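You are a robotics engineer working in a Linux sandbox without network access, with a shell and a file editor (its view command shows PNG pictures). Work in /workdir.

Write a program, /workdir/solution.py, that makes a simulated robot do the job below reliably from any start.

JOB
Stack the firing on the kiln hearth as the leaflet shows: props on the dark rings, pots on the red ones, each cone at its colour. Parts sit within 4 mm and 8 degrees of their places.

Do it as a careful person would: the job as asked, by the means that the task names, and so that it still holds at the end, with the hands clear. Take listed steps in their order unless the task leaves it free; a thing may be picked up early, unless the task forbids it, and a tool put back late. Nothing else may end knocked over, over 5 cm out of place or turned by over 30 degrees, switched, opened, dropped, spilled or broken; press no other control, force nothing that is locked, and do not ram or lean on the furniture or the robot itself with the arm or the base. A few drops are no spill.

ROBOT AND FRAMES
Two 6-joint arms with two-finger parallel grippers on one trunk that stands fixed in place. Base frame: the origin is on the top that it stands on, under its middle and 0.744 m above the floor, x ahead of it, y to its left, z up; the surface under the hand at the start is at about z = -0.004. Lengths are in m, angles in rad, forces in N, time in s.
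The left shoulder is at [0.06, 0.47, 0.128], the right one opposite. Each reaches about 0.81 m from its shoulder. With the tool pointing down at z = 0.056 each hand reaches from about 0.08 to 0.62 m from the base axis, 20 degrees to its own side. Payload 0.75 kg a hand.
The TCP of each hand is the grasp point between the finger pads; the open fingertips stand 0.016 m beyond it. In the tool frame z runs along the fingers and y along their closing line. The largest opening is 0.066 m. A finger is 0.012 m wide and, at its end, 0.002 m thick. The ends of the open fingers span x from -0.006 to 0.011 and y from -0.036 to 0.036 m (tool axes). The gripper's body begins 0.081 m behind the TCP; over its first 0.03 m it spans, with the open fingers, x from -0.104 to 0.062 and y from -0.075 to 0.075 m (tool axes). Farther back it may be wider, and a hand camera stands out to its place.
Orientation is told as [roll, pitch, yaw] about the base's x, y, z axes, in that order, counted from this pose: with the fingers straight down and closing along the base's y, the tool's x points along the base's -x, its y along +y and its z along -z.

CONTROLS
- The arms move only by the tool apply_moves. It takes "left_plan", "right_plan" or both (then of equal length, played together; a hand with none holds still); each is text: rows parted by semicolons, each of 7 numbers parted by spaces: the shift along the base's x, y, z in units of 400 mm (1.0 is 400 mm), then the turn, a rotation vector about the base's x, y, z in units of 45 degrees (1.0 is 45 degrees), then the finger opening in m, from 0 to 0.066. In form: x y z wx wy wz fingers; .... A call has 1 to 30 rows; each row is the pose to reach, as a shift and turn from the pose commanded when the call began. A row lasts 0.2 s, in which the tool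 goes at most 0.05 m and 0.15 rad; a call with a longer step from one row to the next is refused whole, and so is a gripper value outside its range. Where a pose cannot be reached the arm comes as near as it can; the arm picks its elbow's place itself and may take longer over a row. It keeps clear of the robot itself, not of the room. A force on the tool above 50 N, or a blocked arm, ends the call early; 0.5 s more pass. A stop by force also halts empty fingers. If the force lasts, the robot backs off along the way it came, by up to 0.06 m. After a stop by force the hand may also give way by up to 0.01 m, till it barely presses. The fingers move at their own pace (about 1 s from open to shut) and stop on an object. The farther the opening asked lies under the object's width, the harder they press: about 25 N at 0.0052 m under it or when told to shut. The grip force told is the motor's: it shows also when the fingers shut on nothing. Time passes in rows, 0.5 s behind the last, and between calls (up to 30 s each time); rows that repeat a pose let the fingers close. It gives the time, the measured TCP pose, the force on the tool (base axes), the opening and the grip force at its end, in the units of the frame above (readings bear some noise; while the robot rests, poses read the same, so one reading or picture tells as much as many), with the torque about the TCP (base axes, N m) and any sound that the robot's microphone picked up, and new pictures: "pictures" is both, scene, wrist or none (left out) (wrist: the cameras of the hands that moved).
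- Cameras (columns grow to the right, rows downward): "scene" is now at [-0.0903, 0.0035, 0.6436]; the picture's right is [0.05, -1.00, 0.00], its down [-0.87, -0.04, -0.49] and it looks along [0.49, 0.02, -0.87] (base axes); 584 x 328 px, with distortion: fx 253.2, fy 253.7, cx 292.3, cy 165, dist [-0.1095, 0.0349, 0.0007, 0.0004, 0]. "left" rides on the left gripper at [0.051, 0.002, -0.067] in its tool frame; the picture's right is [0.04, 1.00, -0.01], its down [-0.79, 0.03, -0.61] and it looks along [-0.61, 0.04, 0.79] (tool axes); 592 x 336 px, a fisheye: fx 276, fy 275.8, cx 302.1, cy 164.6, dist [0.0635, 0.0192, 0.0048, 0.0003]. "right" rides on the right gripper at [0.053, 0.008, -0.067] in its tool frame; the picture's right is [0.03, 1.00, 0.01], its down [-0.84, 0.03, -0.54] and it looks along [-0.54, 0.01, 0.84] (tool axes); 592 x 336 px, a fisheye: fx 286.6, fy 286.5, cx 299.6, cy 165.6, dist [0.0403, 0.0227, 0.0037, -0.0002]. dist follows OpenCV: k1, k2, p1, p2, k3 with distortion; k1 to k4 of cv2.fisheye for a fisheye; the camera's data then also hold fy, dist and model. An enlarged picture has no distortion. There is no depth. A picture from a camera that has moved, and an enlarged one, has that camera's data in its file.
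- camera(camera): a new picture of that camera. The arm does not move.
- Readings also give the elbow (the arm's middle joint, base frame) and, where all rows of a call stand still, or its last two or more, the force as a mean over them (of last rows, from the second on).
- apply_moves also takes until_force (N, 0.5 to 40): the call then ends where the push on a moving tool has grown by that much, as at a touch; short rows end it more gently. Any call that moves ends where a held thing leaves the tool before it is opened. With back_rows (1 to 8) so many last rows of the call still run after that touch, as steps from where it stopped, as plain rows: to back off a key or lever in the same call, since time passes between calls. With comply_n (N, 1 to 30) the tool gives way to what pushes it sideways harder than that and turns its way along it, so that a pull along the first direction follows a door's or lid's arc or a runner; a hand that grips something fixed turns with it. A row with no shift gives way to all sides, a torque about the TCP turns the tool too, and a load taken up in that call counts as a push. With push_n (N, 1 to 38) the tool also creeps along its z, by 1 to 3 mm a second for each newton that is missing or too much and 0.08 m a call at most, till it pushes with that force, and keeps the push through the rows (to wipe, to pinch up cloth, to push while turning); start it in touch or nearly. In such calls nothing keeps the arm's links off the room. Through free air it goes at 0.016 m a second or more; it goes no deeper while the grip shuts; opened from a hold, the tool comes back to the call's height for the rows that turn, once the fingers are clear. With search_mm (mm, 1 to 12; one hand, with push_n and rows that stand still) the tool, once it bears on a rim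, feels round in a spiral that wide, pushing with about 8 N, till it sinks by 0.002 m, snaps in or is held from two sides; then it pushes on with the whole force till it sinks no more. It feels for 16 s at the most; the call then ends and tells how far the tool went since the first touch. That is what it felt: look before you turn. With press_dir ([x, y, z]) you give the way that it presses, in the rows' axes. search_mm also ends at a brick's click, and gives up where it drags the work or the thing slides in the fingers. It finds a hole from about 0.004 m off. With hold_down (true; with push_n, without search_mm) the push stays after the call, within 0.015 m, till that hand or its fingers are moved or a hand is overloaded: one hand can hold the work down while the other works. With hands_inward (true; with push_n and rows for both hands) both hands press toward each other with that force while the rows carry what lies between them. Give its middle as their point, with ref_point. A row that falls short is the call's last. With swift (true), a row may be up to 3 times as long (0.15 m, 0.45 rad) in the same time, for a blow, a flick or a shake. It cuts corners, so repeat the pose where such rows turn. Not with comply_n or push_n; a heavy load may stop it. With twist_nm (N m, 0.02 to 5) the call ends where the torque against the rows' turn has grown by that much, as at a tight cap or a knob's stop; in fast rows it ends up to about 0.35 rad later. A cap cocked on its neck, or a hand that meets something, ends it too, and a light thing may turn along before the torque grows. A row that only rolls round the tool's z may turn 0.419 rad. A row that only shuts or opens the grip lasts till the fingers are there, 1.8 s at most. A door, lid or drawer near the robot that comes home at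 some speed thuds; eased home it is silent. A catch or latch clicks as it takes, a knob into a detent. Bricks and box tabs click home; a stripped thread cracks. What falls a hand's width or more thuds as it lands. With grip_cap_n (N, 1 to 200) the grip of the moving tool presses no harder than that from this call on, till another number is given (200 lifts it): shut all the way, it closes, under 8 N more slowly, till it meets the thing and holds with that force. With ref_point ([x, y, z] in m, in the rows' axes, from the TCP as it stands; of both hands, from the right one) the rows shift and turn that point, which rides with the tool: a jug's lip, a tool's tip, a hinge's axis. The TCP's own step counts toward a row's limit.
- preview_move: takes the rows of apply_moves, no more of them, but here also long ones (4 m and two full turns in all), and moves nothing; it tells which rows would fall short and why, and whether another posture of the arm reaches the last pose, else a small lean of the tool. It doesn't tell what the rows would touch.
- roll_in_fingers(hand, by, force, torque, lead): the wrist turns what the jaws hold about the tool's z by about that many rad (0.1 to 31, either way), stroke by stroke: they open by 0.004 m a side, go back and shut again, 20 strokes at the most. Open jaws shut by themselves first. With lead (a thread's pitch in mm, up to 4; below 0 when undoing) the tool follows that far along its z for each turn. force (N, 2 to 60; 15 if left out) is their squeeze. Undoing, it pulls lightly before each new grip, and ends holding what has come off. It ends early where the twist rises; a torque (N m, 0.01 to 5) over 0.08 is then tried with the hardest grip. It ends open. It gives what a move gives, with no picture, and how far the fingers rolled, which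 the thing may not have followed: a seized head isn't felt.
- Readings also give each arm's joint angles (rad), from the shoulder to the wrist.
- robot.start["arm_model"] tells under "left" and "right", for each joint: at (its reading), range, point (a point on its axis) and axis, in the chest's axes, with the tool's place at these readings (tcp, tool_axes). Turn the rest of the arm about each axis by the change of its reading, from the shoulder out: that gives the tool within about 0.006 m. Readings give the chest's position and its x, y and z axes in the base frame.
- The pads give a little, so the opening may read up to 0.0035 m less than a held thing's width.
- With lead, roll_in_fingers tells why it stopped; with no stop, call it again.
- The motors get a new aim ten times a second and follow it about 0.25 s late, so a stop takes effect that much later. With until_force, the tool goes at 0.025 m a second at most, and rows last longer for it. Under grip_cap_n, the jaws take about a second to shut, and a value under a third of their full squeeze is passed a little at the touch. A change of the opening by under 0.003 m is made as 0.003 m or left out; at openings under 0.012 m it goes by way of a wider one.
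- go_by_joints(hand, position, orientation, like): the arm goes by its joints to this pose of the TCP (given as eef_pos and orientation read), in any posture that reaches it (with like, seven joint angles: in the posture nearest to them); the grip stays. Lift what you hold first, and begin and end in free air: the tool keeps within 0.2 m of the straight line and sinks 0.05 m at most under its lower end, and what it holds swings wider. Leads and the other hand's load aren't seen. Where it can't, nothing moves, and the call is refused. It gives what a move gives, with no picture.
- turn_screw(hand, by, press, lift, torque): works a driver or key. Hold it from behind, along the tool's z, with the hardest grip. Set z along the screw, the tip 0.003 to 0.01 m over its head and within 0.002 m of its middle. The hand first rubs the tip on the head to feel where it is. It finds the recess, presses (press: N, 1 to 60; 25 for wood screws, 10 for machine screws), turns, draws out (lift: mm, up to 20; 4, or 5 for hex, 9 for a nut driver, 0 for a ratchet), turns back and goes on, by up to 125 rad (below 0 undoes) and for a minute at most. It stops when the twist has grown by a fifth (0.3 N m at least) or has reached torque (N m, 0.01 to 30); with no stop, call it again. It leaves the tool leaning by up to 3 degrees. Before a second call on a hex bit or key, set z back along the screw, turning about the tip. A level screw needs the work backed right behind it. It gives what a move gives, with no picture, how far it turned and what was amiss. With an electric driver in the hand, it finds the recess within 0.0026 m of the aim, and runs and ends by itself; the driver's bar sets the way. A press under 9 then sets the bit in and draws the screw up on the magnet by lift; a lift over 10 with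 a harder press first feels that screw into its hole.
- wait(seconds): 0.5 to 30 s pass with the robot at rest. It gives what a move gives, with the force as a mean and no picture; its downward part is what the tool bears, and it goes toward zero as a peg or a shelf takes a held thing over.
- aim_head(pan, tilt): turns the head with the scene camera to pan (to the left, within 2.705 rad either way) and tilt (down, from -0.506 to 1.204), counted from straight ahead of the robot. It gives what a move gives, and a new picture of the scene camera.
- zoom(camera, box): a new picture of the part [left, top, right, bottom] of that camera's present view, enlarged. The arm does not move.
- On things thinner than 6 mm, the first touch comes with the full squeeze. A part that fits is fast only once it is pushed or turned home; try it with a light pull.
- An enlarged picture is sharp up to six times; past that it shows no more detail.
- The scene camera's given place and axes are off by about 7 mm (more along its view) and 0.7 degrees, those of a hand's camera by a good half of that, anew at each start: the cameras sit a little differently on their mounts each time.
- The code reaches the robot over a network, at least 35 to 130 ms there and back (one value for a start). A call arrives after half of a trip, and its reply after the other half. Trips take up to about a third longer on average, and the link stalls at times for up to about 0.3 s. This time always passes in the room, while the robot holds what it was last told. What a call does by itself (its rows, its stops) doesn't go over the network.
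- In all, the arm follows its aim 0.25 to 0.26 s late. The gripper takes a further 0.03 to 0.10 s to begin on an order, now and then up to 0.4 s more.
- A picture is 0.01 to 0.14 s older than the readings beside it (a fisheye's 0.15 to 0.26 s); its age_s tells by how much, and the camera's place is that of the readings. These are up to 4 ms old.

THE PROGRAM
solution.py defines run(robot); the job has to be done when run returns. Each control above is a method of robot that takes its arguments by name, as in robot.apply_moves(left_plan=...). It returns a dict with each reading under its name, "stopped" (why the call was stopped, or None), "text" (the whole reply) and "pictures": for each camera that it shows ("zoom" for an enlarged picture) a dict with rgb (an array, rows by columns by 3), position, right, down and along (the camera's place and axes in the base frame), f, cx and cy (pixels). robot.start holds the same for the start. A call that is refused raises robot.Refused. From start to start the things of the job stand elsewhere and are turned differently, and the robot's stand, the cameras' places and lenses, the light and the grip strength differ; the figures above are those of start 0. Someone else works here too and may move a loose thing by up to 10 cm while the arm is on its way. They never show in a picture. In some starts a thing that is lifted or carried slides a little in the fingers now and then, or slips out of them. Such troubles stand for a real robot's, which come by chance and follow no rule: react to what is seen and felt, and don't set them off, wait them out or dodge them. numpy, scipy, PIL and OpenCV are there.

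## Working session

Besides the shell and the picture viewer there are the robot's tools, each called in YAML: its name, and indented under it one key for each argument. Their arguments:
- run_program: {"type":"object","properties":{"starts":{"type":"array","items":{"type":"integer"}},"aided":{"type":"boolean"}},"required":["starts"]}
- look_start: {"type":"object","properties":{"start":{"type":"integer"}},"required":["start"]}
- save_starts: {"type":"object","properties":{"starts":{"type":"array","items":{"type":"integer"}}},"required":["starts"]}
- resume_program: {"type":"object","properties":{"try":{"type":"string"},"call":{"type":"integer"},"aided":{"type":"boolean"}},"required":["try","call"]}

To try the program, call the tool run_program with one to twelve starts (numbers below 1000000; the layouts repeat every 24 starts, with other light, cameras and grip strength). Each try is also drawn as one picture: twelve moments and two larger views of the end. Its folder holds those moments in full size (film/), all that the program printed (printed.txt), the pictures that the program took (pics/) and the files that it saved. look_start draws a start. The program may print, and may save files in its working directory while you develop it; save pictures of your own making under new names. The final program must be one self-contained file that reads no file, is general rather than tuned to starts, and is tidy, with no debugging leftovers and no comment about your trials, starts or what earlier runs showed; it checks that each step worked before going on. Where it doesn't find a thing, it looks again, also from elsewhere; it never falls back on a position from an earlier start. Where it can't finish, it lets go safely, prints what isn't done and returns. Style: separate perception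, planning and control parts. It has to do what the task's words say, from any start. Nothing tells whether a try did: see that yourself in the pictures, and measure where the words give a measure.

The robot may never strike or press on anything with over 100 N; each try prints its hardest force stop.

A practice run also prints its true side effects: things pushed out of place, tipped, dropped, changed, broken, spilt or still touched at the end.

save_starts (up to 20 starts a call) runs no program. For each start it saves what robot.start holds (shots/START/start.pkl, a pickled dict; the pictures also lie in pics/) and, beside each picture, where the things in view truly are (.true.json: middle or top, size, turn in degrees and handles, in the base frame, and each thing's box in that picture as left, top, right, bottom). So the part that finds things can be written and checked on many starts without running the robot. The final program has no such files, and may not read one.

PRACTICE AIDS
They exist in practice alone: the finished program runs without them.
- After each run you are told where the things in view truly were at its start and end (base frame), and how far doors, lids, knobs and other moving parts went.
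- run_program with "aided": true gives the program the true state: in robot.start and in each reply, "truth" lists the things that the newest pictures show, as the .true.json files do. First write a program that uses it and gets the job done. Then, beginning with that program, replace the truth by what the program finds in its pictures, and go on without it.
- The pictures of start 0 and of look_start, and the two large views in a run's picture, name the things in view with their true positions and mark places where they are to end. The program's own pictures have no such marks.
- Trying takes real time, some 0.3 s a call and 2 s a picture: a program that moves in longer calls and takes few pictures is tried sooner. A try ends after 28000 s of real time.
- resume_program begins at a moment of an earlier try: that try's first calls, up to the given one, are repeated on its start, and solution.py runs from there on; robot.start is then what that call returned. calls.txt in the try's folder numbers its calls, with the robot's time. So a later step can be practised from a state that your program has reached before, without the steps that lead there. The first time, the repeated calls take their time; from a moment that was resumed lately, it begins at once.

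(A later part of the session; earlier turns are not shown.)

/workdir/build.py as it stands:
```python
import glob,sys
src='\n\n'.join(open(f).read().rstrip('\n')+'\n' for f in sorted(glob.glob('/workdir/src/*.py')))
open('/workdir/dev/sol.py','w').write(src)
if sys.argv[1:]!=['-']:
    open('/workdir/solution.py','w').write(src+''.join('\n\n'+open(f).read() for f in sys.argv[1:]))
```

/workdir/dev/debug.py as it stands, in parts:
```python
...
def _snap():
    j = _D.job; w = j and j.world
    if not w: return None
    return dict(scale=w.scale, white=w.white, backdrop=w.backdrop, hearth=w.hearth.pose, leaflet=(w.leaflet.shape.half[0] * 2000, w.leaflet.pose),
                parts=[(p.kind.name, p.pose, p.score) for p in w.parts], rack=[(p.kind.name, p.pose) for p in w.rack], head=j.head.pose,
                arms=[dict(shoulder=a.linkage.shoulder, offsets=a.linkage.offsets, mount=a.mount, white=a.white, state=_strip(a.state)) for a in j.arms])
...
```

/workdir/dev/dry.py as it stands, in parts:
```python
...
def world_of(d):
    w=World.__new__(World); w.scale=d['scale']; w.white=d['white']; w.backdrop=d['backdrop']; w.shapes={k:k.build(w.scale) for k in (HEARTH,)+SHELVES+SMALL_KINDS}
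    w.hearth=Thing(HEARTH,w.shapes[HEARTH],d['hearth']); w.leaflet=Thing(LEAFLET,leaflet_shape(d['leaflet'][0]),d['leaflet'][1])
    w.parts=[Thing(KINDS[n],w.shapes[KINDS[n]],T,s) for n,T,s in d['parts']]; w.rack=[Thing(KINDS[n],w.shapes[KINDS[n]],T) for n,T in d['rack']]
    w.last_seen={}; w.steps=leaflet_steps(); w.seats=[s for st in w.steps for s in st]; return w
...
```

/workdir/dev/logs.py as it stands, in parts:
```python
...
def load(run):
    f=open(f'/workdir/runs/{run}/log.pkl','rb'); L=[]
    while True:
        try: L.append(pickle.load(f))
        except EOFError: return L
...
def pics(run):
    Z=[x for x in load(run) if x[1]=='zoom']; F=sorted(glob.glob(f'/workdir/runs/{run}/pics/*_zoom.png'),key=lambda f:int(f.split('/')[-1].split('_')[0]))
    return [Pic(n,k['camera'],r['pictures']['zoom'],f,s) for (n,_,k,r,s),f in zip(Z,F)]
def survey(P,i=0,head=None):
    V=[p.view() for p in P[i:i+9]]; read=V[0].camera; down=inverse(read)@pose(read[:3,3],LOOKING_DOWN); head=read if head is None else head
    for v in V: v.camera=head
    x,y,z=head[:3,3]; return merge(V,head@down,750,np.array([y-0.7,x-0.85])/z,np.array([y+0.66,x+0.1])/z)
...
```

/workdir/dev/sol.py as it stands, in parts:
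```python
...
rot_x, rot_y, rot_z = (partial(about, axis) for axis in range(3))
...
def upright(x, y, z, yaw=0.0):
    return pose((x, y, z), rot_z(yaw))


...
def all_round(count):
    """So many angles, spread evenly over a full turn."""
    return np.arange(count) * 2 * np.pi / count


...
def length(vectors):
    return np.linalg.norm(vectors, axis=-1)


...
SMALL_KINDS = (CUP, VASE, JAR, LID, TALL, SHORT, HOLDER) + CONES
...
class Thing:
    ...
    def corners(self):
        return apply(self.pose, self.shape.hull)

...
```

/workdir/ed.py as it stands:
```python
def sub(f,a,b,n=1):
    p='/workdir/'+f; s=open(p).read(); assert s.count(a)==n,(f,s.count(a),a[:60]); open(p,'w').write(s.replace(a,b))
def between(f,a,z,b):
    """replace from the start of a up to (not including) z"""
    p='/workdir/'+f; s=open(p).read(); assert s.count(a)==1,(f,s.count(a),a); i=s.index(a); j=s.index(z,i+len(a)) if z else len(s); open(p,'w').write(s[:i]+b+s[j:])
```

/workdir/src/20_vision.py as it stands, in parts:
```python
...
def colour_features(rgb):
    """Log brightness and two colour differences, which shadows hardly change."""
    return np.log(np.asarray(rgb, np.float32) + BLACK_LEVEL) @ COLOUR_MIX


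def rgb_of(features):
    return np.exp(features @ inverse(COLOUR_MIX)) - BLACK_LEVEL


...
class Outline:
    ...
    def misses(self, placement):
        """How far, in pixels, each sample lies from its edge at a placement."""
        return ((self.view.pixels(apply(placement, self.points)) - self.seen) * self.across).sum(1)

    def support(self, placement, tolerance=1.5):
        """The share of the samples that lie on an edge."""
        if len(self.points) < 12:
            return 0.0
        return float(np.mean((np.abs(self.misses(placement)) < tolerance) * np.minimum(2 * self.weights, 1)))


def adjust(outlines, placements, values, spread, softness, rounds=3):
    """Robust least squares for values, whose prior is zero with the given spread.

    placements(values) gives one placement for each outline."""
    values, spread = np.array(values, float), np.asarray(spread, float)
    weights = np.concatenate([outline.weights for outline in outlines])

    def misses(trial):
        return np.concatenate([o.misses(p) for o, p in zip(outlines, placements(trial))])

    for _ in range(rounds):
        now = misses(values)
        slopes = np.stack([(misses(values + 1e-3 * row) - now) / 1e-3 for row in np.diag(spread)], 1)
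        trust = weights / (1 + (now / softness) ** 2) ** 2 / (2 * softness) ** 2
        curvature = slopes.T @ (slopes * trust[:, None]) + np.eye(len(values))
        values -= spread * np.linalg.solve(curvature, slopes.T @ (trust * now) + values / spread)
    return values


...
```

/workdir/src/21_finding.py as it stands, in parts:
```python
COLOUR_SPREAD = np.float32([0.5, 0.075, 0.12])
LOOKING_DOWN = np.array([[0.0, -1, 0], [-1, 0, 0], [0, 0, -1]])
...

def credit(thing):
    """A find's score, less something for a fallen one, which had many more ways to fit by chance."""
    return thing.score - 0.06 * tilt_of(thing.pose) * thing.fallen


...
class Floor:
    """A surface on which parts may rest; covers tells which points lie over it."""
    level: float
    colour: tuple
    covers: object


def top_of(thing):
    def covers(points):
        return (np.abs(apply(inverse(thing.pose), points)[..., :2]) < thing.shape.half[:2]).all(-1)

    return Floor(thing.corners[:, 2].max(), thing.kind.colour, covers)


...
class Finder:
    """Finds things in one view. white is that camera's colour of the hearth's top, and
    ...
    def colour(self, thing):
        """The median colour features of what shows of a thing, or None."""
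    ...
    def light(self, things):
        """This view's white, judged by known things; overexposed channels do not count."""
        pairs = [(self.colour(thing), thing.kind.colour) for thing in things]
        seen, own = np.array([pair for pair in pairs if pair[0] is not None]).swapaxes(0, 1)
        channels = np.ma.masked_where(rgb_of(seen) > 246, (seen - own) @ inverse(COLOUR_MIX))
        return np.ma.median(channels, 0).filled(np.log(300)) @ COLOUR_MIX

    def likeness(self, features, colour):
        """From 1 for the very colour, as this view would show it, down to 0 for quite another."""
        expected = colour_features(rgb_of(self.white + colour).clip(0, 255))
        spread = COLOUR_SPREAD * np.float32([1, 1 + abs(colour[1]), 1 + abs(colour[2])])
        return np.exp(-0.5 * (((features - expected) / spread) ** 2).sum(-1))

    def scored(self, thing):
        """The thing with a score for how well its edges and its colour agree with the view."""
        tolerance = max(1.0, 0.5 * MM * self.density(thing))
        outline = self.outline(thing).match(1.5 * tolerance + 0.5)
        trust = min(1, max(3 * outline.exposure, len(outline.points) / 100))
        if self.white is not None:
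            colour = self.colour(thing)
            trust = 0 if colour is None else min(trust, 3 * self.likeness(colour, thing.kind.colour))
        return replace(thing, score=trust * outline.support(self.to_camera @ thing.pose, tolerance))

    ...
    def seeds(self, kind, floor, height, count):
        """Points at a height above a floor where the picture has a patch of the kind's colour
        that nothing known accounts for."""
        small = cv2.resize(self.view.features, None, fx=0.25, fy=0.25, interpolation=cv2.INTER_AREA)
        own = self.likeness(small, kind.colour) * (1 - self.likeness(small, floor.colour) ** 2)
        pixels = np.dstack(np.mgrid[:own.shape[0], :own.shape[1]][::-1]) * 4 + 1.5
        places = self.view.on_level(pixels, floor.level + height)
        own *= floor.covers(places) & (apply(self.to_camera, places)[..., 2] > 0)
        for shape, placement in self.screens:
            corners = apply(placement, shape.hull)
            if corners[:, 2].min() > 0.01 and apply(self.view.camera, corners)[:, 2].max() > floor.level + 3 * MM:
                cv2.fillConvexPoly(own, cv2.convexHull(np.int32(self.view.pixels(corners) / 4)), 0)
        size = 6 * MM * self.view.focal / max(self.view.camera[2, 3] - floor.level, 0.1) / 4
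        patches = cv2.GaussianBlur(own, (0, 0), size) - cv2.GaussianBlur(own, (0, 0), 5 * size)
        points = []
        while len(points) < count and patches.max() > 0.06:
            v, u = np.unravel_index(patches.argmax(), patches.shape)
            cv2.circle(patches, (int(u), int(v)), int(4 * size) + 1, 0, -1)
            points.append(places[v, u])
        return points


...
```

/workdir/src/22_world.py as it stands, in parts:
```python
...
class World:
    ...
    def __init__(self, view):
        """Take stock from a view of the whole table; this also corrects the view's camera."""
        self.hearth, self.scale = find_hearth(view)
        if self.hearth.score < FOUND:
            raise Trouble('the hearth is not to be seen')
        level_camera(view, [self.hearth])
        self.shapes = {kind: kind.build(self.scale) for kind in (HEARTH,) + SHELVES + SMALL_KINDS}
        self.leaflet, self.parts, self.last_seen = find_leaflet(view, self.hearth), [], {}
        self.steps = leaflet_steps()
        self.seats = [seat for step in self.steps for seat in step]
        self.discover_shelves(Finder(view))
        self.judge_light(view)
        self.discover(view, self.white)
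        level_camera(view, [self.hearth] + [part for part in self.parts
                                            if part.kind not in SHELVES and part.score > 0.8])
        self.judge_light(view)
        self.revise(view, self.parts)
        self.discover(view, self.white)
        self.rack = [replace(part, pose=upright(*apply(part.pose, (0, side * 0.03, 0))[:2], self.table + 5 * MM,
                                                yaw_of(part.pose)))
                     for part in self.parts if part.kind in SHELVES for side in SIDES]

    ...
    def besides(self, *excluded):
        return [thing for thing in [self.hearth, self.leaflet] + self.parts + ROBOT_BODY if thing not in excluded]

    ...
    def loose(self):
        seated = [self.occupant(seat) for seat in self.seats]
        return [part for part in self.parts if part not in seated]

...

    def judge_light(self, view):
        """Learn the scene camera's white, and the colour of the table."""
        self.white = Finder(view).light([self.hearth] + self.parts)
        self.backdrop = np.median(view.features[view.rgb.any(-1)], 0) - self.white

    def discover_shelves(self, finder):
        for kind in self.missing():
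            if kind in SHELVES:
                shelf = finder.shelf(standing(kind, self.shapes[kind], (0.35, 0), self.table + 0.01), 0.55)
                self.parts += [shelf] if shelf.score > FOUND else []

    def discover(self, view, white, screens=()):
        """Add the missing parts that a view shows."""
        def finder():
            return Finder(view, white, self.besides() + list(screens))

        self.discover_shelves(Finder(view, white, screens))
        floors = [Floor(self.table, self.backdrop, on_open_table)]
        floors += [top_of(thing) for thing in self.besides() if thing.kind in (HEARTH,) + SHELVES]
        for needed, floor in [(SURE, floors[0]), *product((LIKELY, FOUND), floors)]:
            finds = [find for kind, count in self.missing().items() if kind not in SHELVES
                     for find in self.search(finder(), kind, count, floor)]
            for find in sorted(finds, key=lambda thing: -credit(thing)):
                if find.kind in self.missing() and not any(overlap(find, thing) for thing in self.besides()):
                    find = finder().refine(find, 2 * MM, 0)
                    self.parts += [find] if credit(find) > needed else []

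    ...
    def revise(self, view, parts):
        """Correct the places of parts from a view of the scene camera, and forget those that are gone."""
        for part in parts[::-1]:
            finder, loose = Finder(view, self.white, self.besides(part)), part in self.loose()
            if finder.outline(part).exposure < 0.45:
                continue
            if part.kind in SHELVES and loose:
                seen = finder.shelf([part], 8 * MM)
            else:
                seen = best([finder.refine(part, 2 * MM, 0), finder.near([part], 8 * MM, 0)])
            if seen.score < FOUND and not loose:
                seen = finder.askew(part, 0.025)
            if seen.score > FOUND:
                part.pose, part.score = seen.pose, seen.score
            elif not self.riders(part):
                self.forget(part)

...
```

View /tmp/s.png

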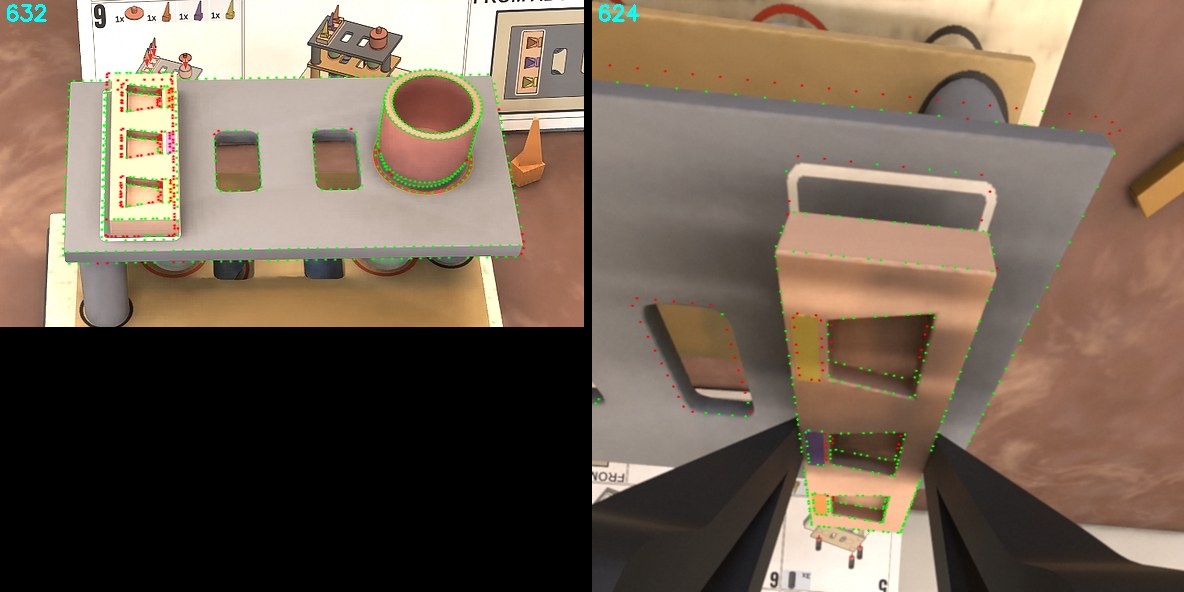

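```bash
cd /workdir && python3 - <<'EOF'
import json,glob,collections
C=collections.Counter()
for f in glob.glob('shots/*/pics/*.true.json'):
    for t in json.load(open(f))['things']: C[t['name'],t.get('tilt',0)>8]+=1
print(C)
EOF
cat > /tmp/e9.py <<'EOF'
import sys; sys.path.insert(0,'/workdir')
from ed import *
V='src/20_vision.py'; F='src/21_finding.py'; W='src/22_world.py'
between(V,"    def support(self, placement, tolerance=1.5):","def adjust(",'''    def support(self, placement, tolerance=1.5):
        """The share of the samples that lie on an edge; edges that all run one way do not make up for the rest."""
        if len(self.points) < 12:
            return 0.0
        hits = (np.abs(self.misses(placement)) < tolerance) * np.minimum(2 * self.weights, 1)
        facing = (self.across @ rot_z(all_round(12) / 2)[:, :2, 0].T) ** 2
        return float(min(hits.mean(), np.min((hits @ facing + 2) / (facing.sum(0) + 2)) + 0.15))


''')
between(F,"    def likeness(self, features, colour):","    def scored(",'''    def likeness(self, features, colour):
        """From 1 for the very colour down to 0 for quite another; in bright light it may be overexposed."""
        def lit(gain):
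            expected = colour_features(rgb_of(self.white + colour + (gain, 0, 0)).clip(0, 255))
            return resemblance(features - expected, spread) * np.exp(-2 * gain ** 2)

        spread = COLOUR_SPREAD * np.float32([1, 1 + abs(colour[1]), 1 + abs(colour[2])])
        return np.max([lit(gain) for gain in (0, 0.15, 0.3, 0.45)], 0)

''')
sub(F,"def credit(thing):",'''def resemblance(differences, spread):
    return np.exp(-0.5 * ((differences / spread) ** 2).sum(-1))


def credit(thing):''')
sub(F,"COLOUR_SPREAD = np.float32([0.5, 0.075, 0.12])","COLOUR_SPREAD, MOTTLING = np.float32([0.5, 0.075, 0.12]), np.float32([0.28, 0.07, 0.11])")
sub(F,"    level: float\n    colour: tuple\n","    level: float\n")
sub(F,"Floor(thing.corners[:, 2].max(), thing.kind.colour, covers)","Floor(thing.corners[:, 2].max(), covers)")
sub(F,"        own = self.likeness(small, kind.colour) * (1 - self.likeness(small, floor.colour) ** 2)\n",
"""        backdrop = colour_features(cv2.medianBlur(np.uint8(rgb_of(small).clip(0, 255)), 41))
        own = self.likeness(small, kind.colour) * (1 - resemblance(small - backdrop, MOTTLING))
""")
sub(F,"patches.max() > 0.06","patches.max() > 0.03")
between(W,"    def judge_light(self, view):","    def discover_shelves(","")
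sub(W,"self.judge_light(view)","self.white = Finder(view).light([self.hearth] + self.parts)",2)
sub(W,"Floor(self.table, self.backdrop, on_open_table)","Floor(self.table, on_open_table)")
sub(W,"""            finder, loose = Finder(view, self.white, self.besides(part)), part in self.loose()
""","""            loose = part in self.loose()
            finder = Finder(view, self.white if loose else None, self.besides(part))
""")
for f in ('dev/debug.py',): sub(f,"backdrop=w.backdrop","backdrop=0")
EOF
python3 /tmp/e9.py && python3 build.py - && cd dev && cat > t30.py <<'EOF'
"""rank of the seed of each true part in the first survey, and its scores"""
from logs import *
runs={r.split('_start')[1]:os.path.basename(r) for r in sorted(glob.glob('/workdir/runs/0*_start*')) if os.path.exists(r+'/notes.txt') and int(os.path.basename(r)[:3])>=int(sys.argv[1]) and 'calibrated' in open(r+'/notes.txt').read()}
for s,run in runs.items():
    P=pics(run); i=next(i for i,p in enumerate(P) if p.cam!='scene'); sn=P[i].snap; sn['backdrop']=0
    w=world_of(sn); v=survey(P,0,sn['head']); white=Finder(v).light([w.hearth]+w.parts); out=[]; low=[]
    if s=='171': w.parts[-1].pose=upright(.123,-.114,w.table)
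    f=Finder(v,white,[t for t in w.besides() if t.kind not in SMALL_KINDS])
    for k in SMALL_KINDS:
        S=np.array(f.seeds(k,Floor(w.table,on_open_table),w.shapes[k].height/2,40)).reshape(-1,3)
        for p in w.parts:
            if p.kind is k:
                near=np.flatnonzero(length(S-p.middle)<0.8*p.shape.extent); r=near[0] if len(near) else 99
                if r>=k.count*3: out.append('%s %d'%(k.name,r))
                sc=Finder(v,white,w.besides(p)).scored(p).score
                if sc<0.8: low.append('%s %.2f(%.2f)'%(k.name,sc,p.score))
    print(run,out,low,flush=True)
EOF
python3 t30.py 17
```

```text
Counter({('tasting cup', False): 864, ('short prop', False): 648, ('tall prop', False): 648, ('bud vase', False): 432, ('beige kiln shelf', False): 216, ('grey kiln shelf', False): 216, ('salt jar', False): 216, ('salt jar lid', False): 216})
017_start0 ['short prop 23'] ['orange cone 0.70(0.90)', 'purple cone 0.62(0.85)', 'yellow cone 0.45(0.96)']
017_start1 [] ['orange cone 0.49(0.89)', 'purple cone 0.50(0.90)', 'yellow cone 0.42(0.75)']
019_start11 [] []
018_start2 [] []
018_start3 [] ['lid 0.79(0.80)']
018_start4 [] []
018_start5 [] ['yellow cone 0.80(0.78)']
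018_start9 [] []
019_start6 [] ['lid 0.79(0.78)']
019_start8 ['tall prop 9'] []
021_start26 ['tall prop 9', 'orange cone 3'] []
021_start29 [] ['tall prop 0.79(0.80)', 'yellow cone 0.76(0.76)']
021_start30 [] []
021_start31 ['tall prop 17', 'short prop 11', 'short prop 18'] ['vase 0.78(0.80)']
021_start32 ['short prop 10'] []
021_start34 ['short prop 30', 'short prop 99', 'cone holder 4'] ['orange cone 0.71(0.81)']
021_start35 ['short prop 16', 'short prop 22'] []
023_start48 [] []
023_start49 [] ['orange cone 0.79(0.80)']
023_start51 [] ['lid 0.77(0.78)']
023_start52 ['cone holder 3'] []
023_start57 [] []
025_start72 [] ['tall prop 0.77(0.78)']
025_start75 [] ['lid 0.78(0.80)']
025_start77 [] ['yellow cone 0.78(0.79)']
032_start107 [] []
032_start121 [] ['orange cone 0.79(0.80)', 'yellow cone 0.80(0.78)']
032_start127 [] ['orange cone 0.79(0.79)']
032_start150 ['cone holder 3'] ['lid 0.80(0.79)']
032_start171 ['short prop 99', 'short prop 99', 'short prop 17'] ['short prop 0.38(0.77)']
032_start80 ['lid 6', 'short prop 11', 'cone holder 3'] []
```

```bash
cd /workdir && ls && wc -l src/* && python3 build.py && ls -la solution.py
```

```text
build.py
dev
ed.py
last.sh
mont.py
n.sh
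pics
runs
shots
solution.py
src
src_bak_024
start0
tr.sh
   102 src/00_head.py
   122 src/10_shapes.py
    90 src/11_parts.py
    77 src/12_kinds.py
   106 src/13_robot.py
   228 src/20_vision.py
   295 src/21_finding.py
   206 src/22_world.py
    36 src/23_calibration.py
   399 src/30_planning.py
   217 src/40_control.py
   164 src/45_handling.py
   155 src/50_job.py
  2197 total
-rw-r--r-- 1 agent agent 110797 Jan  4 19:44 solution.py
```

```bash
cd /workdir && cat src/21_finding.py && cat dev/t30.py
```

```text
COLOUR_SPREAD, MOTTLING = np.float32([0.5, 0.075, 0.12]), np.float32([0.28, 0.07, 0.11])
LOOKING_DOWN = np.array([[0.0, -1, 0], [-1, 0, 0], [0, 0, -1]])
FOUND, LIKELY, SURE = 0.6, 0.75, 0.88


def resemblance(differences, spread):
    return np.exp(-0.5 * ((differences / spread) ** 2).sum(-1))


def credit(thing):
    """A find's score, less something for a fallen one, which had many more ways to fit by chance."""
    return thing.score - 0.06 * tilt_of(thing.pose) * thing.fallen


def best(things):
    return max(things, key=credit)


def overlap(first, second):
    """Whether two finds claim the same room."""
    return any(a.shape.distance(apply(inverse(a.pose) @ b.pose, [b.shape.middle, 7 * MM * UP])).min() < 5 * MM
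               for a, b in ((first, second), (second, first)))


def on_open_table(points):
    """Which points lie over the table, between the arms or ahead of them."""
    x, y = points[..., 0], np.abs(points[..., 1])
    return (x > -0.12) & (x < 0.75) & (y < 0.64) & ((x > 0.13) | (y < 0.36))


@dataclass
class Floor:
    """A surface on which parts may rest; covers tells which points lie over it."""
    level: float
    covers: object


def top_of(thing):
    def covers(points):
        return (np.abs(apply(inverse(thing.pose), points)[..., :2]) < thing.shape.half[:2]).all(-1)

    return Floor(thing.corners[:, 2].max(), covers)


def standing(kind, shape, point, z):
    """Guesses at a thing that stands upright at a point, one for each way it may be turned."""
    count = 1 if kind.round else int(14 + 350 * shape.radius)
    return [Thing(kind, shape, upright(*point[:2], z, yaw)) for yaw in all_round(count)]


def lying(kind, shape, point, z):
    """Guesses at a thing that has fallen over at a point: a list for each side that it may lie on."""
    downs, guesses = [-UP], []
    for down in shape.sides():
        down = np.array([length(down[:2]), 0, down[2]]) if kind.round else down
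        if (np.array(downs) @ down).max() < np.cos(5 * DEG):
            downs.append(down)
            side = rot_y(np.arccos(-down[2])) @ rot_z(-np.arctan2(down[1], down[0]))
            poses = shape.resting(rot_z(all_round(24)) @ side, np.r_[point[:2], z])
            guesses.append([Thing(kind, shape, guess) for guess in poses])
    return guesses


class Finder:
    """Finds things in one view. white is that camera's colour of the hearth's top, and
    screens are the things that may stand in the way."""

    def __init__(self, view, white=None, screens=()):
        self.view, self.white, self.to_camera = view, white, inverse(view.camera)
        self.screens = [(thing.shape, self.to_camera @ thing.pose) for thing in screens]

    def density(self, thing):
        """Pixels per metre at a thing."""
        return self.view.focal / max(apply(self.to_camera, thing.middle)[2], 0.03)

    def outline(self, thing, limit=320):
        return Outline(self.view, thing.shape, self.to_camera @ thing.pose, self.screens, limit)

    def colour(self, thing):
        """The median colour features of what shows of a thing, or None."""
        placement = self.to_camera @ thing.pose
        points = apply(placement, thing.shape.skin)
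        points = points[(points[:, 2] > 0.01) & self.view.contains(self.view.pixels(points))]
        for screen in [(thing.shape, placement), *self.screens]:
            points = points[~hidden(points, *screen)]
        u, v = np.round(self.view.pixels(points)).astype(int).T
        return np.median(self.view.features[v, u], 0) if len(points) >= 4 else None

    def light(self, things):
        """This view's white, judged by known things; overexposed channels do not count."""
        pairs = [(self.colour(thing), thing.kind.colour) for thing in things]
        seen, own = np.array([pair for pair in pairs if pair[0] is not None]).swapaxes(0, 1)
        channels = np.ma.masked_where(rgb_of(seen) > 246, (seen - own) @ inverse(COLOUR_MIX))
        return np.ma.median(channels, 0).filled(np.log(300)) @ COLOUR_MIX

    def likeness(self, features, colour):
        """From 1 for the very colour down to 0 for quite another; in bright light it may be overexposed."""
        def lit(gain):
            expected = colour_features(rgb_of(self.white + colour + (gain, 0, 0)).clip(0, 255))
            return resemblance(features - expected, spread) * np.exp(-2 * gain ** 2)

        spread = COLOUR_SPREAD * np.float32([1, 1 + abs(colour[1]), 1 + abs(colour[2])])
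        return np.max([lit(gain) for gain in (0, 0.15, 0.3, 0.45)], 0)

    def scored(self, thing):
        """The thing with a score for how well its edges and its colour agree with the view."""
        tolerance = max(1.0, 0.5 * MM * self.density(thing))
        outline = self.outline(thing).match(1.5 * tolerance + 0.5)
        trust = min(1, max(3 * outline.exposure, len(outline.points) / 100))
        if self.white is not None:
            colour = self.colour(thing)
            trust = 0 if colour is None else min(trust, 3 * self.likeness(colour, thing.kind.colour))
        return replace(thing, score=trust * outline.support(self.to_camera @ thing.pose, tolerance))

    def slide(self, thing, reach, grain, free=False):
        """The thing shifted by reach at most to where its edges fit best: at its height,
        or across the line of sight if it is free."""
        density = self.density(thing)
        edges = self.view.edges(max(1.0, round(2 * grain * density) / 2))
        scores, shifts = edges.slide(self.outline(thing, 130), reach * density)
        peak = np.unravel_index(scores.argmax(), scores.shape)
        if free:
            offset = self.view.camera[:3, :2] @ shifts[peak] / density
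        else:
            anchor = thing.pose[:3, 3] if thing.kind is LEAFLET else thing.middle
            offset = self.view.on_level(self.view.project(anchor) + shifts[peak], anchor[2]) - anchor
        return replace(thing, pose=shifted(thing.pose, offset), score=scores[peak])

    def refine(self, thing, reach, depth=3 * MM, slope=0.0, shift=0.02, spin=0.2):
        """The thing fitted to the edges within reach. The other arguments tell how uncertain
        its distance, tilt, place on the level and turn about the vertical are."""
        ray = unit(thing.middle - self.view.camera[:3, 3])
        spin *= not (thing.kind.round and abs(thing.pose[2, 2]) > 0.95)

        def moved(values):
            return thing.moved(np.r_[np.r_[values[:2], 0] + values[2] * ray, values[3:]])

        reaches = np.geomspace(max(reach * self.density(thing), 3), 2, 5)
        values = fit([(self.view, thing.shape, self.screens)], lambda v: [self.to_camera @ moved(v).pose],
                     np.maximum([shift, shift, depth, slope, slope, spin], 1e-5), reaches)
        return self.scored(moved(values))

    def near(self, guesses, reach, depth=3 * MM, slope=0.0, free=False):
        """The best match for one of several guesses at a thing, each shifted by reach at most."""
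        grain = 0.7 * MM + guesses[0].shape.extent / 45
        found = sorted((self.slide(guess, reach, grain, free) for guess in guesses), key=lambda t: -t.score)
        turns = [0] if len(guesses) == 1 or free else np.array([-2, 0, 2]) / (14 + 350 * found[0].shape.radius)
        found = [best(self.slide(thing.moved([0, 0, 0, 0, 0, angle]), 4 * grain, 0.7 * grain, free)
                      for angle in turns) for thing in found[:1 + len(found) // 4][:5]]
        return best(self.refine(thing, 2.5 * grain, depth, slope) for thing in found)

    def shelf(self, guesses, reach):
        """Like near(), for a shelf, which may lie with one end off its rack."""
        found = self.near(guesses, reach, 8 * MM, 0.1)
        level = replace(found, pose=upright(*found.pose[:3, 3], yaw_of(found.pose)))
        tilts = [] if found.score > 0.85 else product((-0.08, 0, 0.08), repeat=2)
        return best([found] + [self.near([level.moved([0, 0, 0, x, y, 0])], 0.01, 8 * MM, 0.1) for x, y in tilts])

    def askew(self, thing, reach):
        """Like near(), for a thing that may have turned and tilted a little."""
        turns = [0] if thing.kind.round else np.arange(-4, 5) * 4 * MM / thing.shape.radius
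        return self.near([thing.moved([0, 0, 0, 0, 0, angle]) for angle in turns], reach, 3 * MM, 0.1)

    def held(self, thing, hand):
        """Like near(), for a thing in a hand, which may have slid or swung between the fingertips."""
        def merit(find):
            return find.score * min(len(self.outline(find).points), len(self.outline(thing).points))

        found, pinch = self.near([thing], 8 * MM, MM, 0.05, free=True), hand @ pose(PINCH)
        swings = [] if found.score > 0.8 else product(np.arange(-36, 37, 9) * DEG, np.array([-9, 0, 9]) * DEG)
        motions = [pinch @ pose(rotation=rot_y(swing) @ rot_x(cant)) @ inverse(pinch) for swing, cant in swings]
        guesses = [replace(thing, pose=motion @ thing.pose) for motion in motions]
        return max([found] + [self.near([guess], 0.015, 6 * MM, 0.15, free=True) for guess in guesses], key=merit)

    def displacement(self, things, pivot, reach, shift, spin):
        """How things, taken as one, seem moved about a point; and how well they then fit."""
        def motion(values):
            return nudged(pose(pivot), values) @ pose(-pivot)

        reaches = np.geomspace(max(reach * self.view.focal / length(pivot - self.view.camera[:3, 3]), 3), 2, 5)
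        values = fit([(self.view, thing.shape, self.screens) for thing in things],
                     lambda v: self.to_camera @ motion(v) @ np.array([thing.pose for thing in things]),
                     [shift, shift, shift / 3, 0.002, 0.002, spin], reaches)
        return motion(values), self.scored(replace(things[0], pose=motion(values) @ things[0].pose)).score

    def seeds(self, kind, floor, height, count):
        """Points at a height above a floor where the picture has a patch of the kind's colour
        that nothing known accounts for."""
        small = cv2.resize(self.view.features, None, fx=0.25, fy=0.25, interpolation=cv2.INTER_AREA)
        backdrop = colour_features(cv2.medianBlur(np.uint8(rgb_of(small).clip(0, 255)), 41))
        own = self.likeness(small, kind.colour) * (1 - resemblance(small - backdrop, MOTTLING))
        pixels = np.dstack(np.mgrid[:own.shape[0], :own.shape[1]][::-1]) * 4 + 1.5
        places = self.view.on_level(pixels, floor.level + height)
        own *= floor.covers(places) & (apply(self.to_camera, places)[..., 2] > 0)
        for shape, placement in self.screens:
            corners = apply(placement, shape.hull)
            if corners[:, 2].min() > 0.01 and apply(self.view.camera, corners)[:, 2].max() > floor.level + 3 * MM:
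                cv2.fillConvexPoly(own, cv2.convexHull(np.int32(self.view.pixels(corners) / 4)), 0)
        size = 6 * MM * self.view.focal / max(self.view.camera[2, 3] - floor.level, 0.1) / 4
        patches = cv2.GaussianBlur(own, (0, 0), size) - cv2.GaussianBlur(own, (0, 0), 5 * size)
        points = []
        while len(points) < count and patches.max() > 0.03:
            v, u = np.unravel_index(patches.argmax(), patches.shape)
            cv2.circle(patches, (int(u), int(v)), int(4 * size) + 1, 0, -1)
            points.append(places[v, u])
        return points


def has_stirred(thing, before, after):
    """Whether a thing's place looks different in two views from one camera pose."""
    colours = [Finder(view).colour(thing) for view in (before, after)]
    light = np.median(after.features[::4, ::4] - before.features[::4, ::4], (0, 1))
    return colours[0] is not None and length((colours[1] - colours[0] - light) / COLOUR_SPREAD) > 0.7


def find_hearth(view):
    """The hearth on a table at height zero, and the size of things against their nominal one."""
    sizes = {hearth_shape(scale): scale for scale in (0.89, 0.94, 0.99, 1.04, 1.09)}
    hearth = best(Finder(view).near(standing(HEARTH, shape, (0.36, 0), 0), 0.3, 0.03, 0.02) for shape in sizes)
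    eye = view.camera[:3, 3]
    stretch = eye[2] / (eye[2] - hearth.pose[2, 3])
    scale, position = sizes[hearth.shape] * stretch, eye + (hearth.pose[:3, 3] - eye) * stretch
    return Thing(HEARTH, hearth_shape(scale), upright(*position, yaw_of(hearth.pose)), hearth.score), scale


def find_leaflet(view, hearth):
    finder = Finder(view, screens=[hearth])
    x, y, z = hearth.pose[:3, 3]
    shapes, place = [leaflet_shape(width) for width in range(380, 490, 10)], (x + 0.2, y, z)
    for widths, reach in ((shapes[2::3], 0.2), (shapes[2::3], 0.05), (shapes, 0.02)):
        board = best(finder.slide(Thing(LEAFLET, shape, upright(*place, yaw * DEG)), reach, 3 * MM + reach / 50)
                     for shape in widths for yaw in range(-114, -65, 2))
        place = board.pose[:3, 3]
    return board


def level_camera(view, things):
    """Tilt a view's camera, and shift the things, so that they all stand on one level."""
    centre, start = things[0].middle, view.camera

    def camera(values):
        return nudged(pose(centre), [0, 0, 0, *values[:2], 0]) @ pose(-centre) @ start

    def poses(values):
        return [nudged(thing.pose, [x, y, 0, 0, 0, yaw])
                for thing, (x, y, yaw) in zip(things, values[2:].reshape(-1, 3))]

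    spread = [0.02, 0.02] + [value for thing in things for value in (0.01, 0.01, 1e-4 if thing.kind.round else 0.05)]
    values = fit([(view, thing.shape, ()) for thing in things],
                 lambda v: inverse(camera(v)) @ np.array(poses(v)), spread, (6, 4, 3, 2))
    view.camera = camera(values)
    for thing, fitted in zip(things, poses(values)):
        thing.pose = fitted


def locate_camera(view, things, screens, reach):
    """A view's true camera pose, from known things that lie up to reach (an angle) off in
    the picture, and the share of their edges that agree with it."""
    def placements(values):
        return inverse(nudged(start, values)) @ np.array([thing.pose for thing in things])

    start, spread = view.camera, [0.02] * 3 + [0.08] * 3
    for span in np.array([1, 0.6, 0.35, 0.2]) * reach * view.focal:
        outlines = [Outline(view, thing.shape, placement, screens, 100).leap(span)
                    for thing, placement in zip(things, placements(np.zeros(6)))]
        values = np.zeros(6)
        for softness in np.geomspace(span, 5, 4):
            values = adjust(outlines, placements, values, spread, softness)
        start = nudged(start, values)
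    values = fit([(view, thing.shape, screens) for thing in things], placements, spread, (8, 6, 4, 3, 2))
    outlines = [(Outline(view, thing.shape, placement, screens).match(2.5), placement)
                for thing, placement in zip(things, placements(values))]
    agreeing = sum(outline.support(placement) * len(outline.points) for outline, placement in outlines)
    return nudged(start, values), agreeing / max(sum(len(outline.points) for outline, _ in outlines), 150)


def locate_mount(view, mount, opening):
    """Where a camera truly sits on its hand, from the fingertips in its view, or None."""
    fingers = np.array([pose((0, side * opening / 2, 0)) for side in SIDES])
    edges, trials = view.edges(2), []
    for advance in np.arange(-10, 11, 2) * MM:
        camera = mount @ pose((0, 0, advance))
        for reach in (0.15, 0.06, 0.03):
            slides = [edges.slide(Outline(view, shape, placement), reach * view.focal)
                      for shape, placement in zip(FINGER_TIPS, inverse(camera) @ fingers)]
            scores = slides[0][0] + slides[1][0]
            peak = np.unravel_index(scores.argmax(), scores.shape)
            camera = camera @ pose(np.r_[-slides[0][1][peak] / view.focal * length(mount[:3, 3]), 0])
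        trials.append((scores[peak], camera))
    start = max(trials, key=lambda trial: trial[0])[1]
    values = fit([(view, shape, ()) for shape in FINGER_TIPS], lambda v: inverse(nudged(start, v)) @ fingers,
                 [5 * MM] * 3 + [0.006] * 3, (12, 10, 8, 6, 4, 3, 2))
    support = [Outline(view, shape, placement).match(2.5).support(placement)
               for shape, placement in zip(FINGER_TIPS, inverse(nudged(start, values)) @ fingers)]
    return nudged(start, values) if min(support) > 0.75 else None
"""rank of the seed of each true part in the first survey, and its scores"""
from logs import *
runs={r.split('_start')[1]:os.path.basename(r) for r in sorted(glob.glob('/workdir/runs/0*_start*')) if os.path.exists(r+'/notes.txt') and int(os.path.basename(r)[:3])>=int(sys.argv[1]) and 'calibrated' in open(r+'/notes.txt').read()}
for s,run in runs.items():
    P=pics(run); i=next(i for i,p in enumerate(P) if p.cam!='scene'); sn=P[i].snap; sn['backdrop']=0
    w=world_of(sn); v=survey(P,0,sn['head']); white=Finder(v).light([w.hearth]+w.parts); out=[]; low=[]
    if s=='171': w.parts[-1].pose=upright(.123,-.114,w.table)
    f=Finder(v,white,[t for t in w.besides() if t.kind not in SMALL_KINDS])
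    for k in SMALL_KINDS:
        S=np.array(f.seeds(k,Floor(w.table,on_open_table),w.shapes[k].height/2,40)).reshape(-1,3)
        for p in w.parts:
            if p.kind is k:
                near=np.flatnonzero(length(S-p.middle)<0.8*p.shape.extent); r=near[0] if len(near) else 99
                if r>=k.count*3: out.append('%s %d'%(k.name,r))
                sc=Finder(v,white,w.besides(p)).scored(p).score
                if sc<0.8: low.append('%s %.2f(%.2f)'%(k.name,sc,p.score))
    print(run,out,low,flush=True)
```

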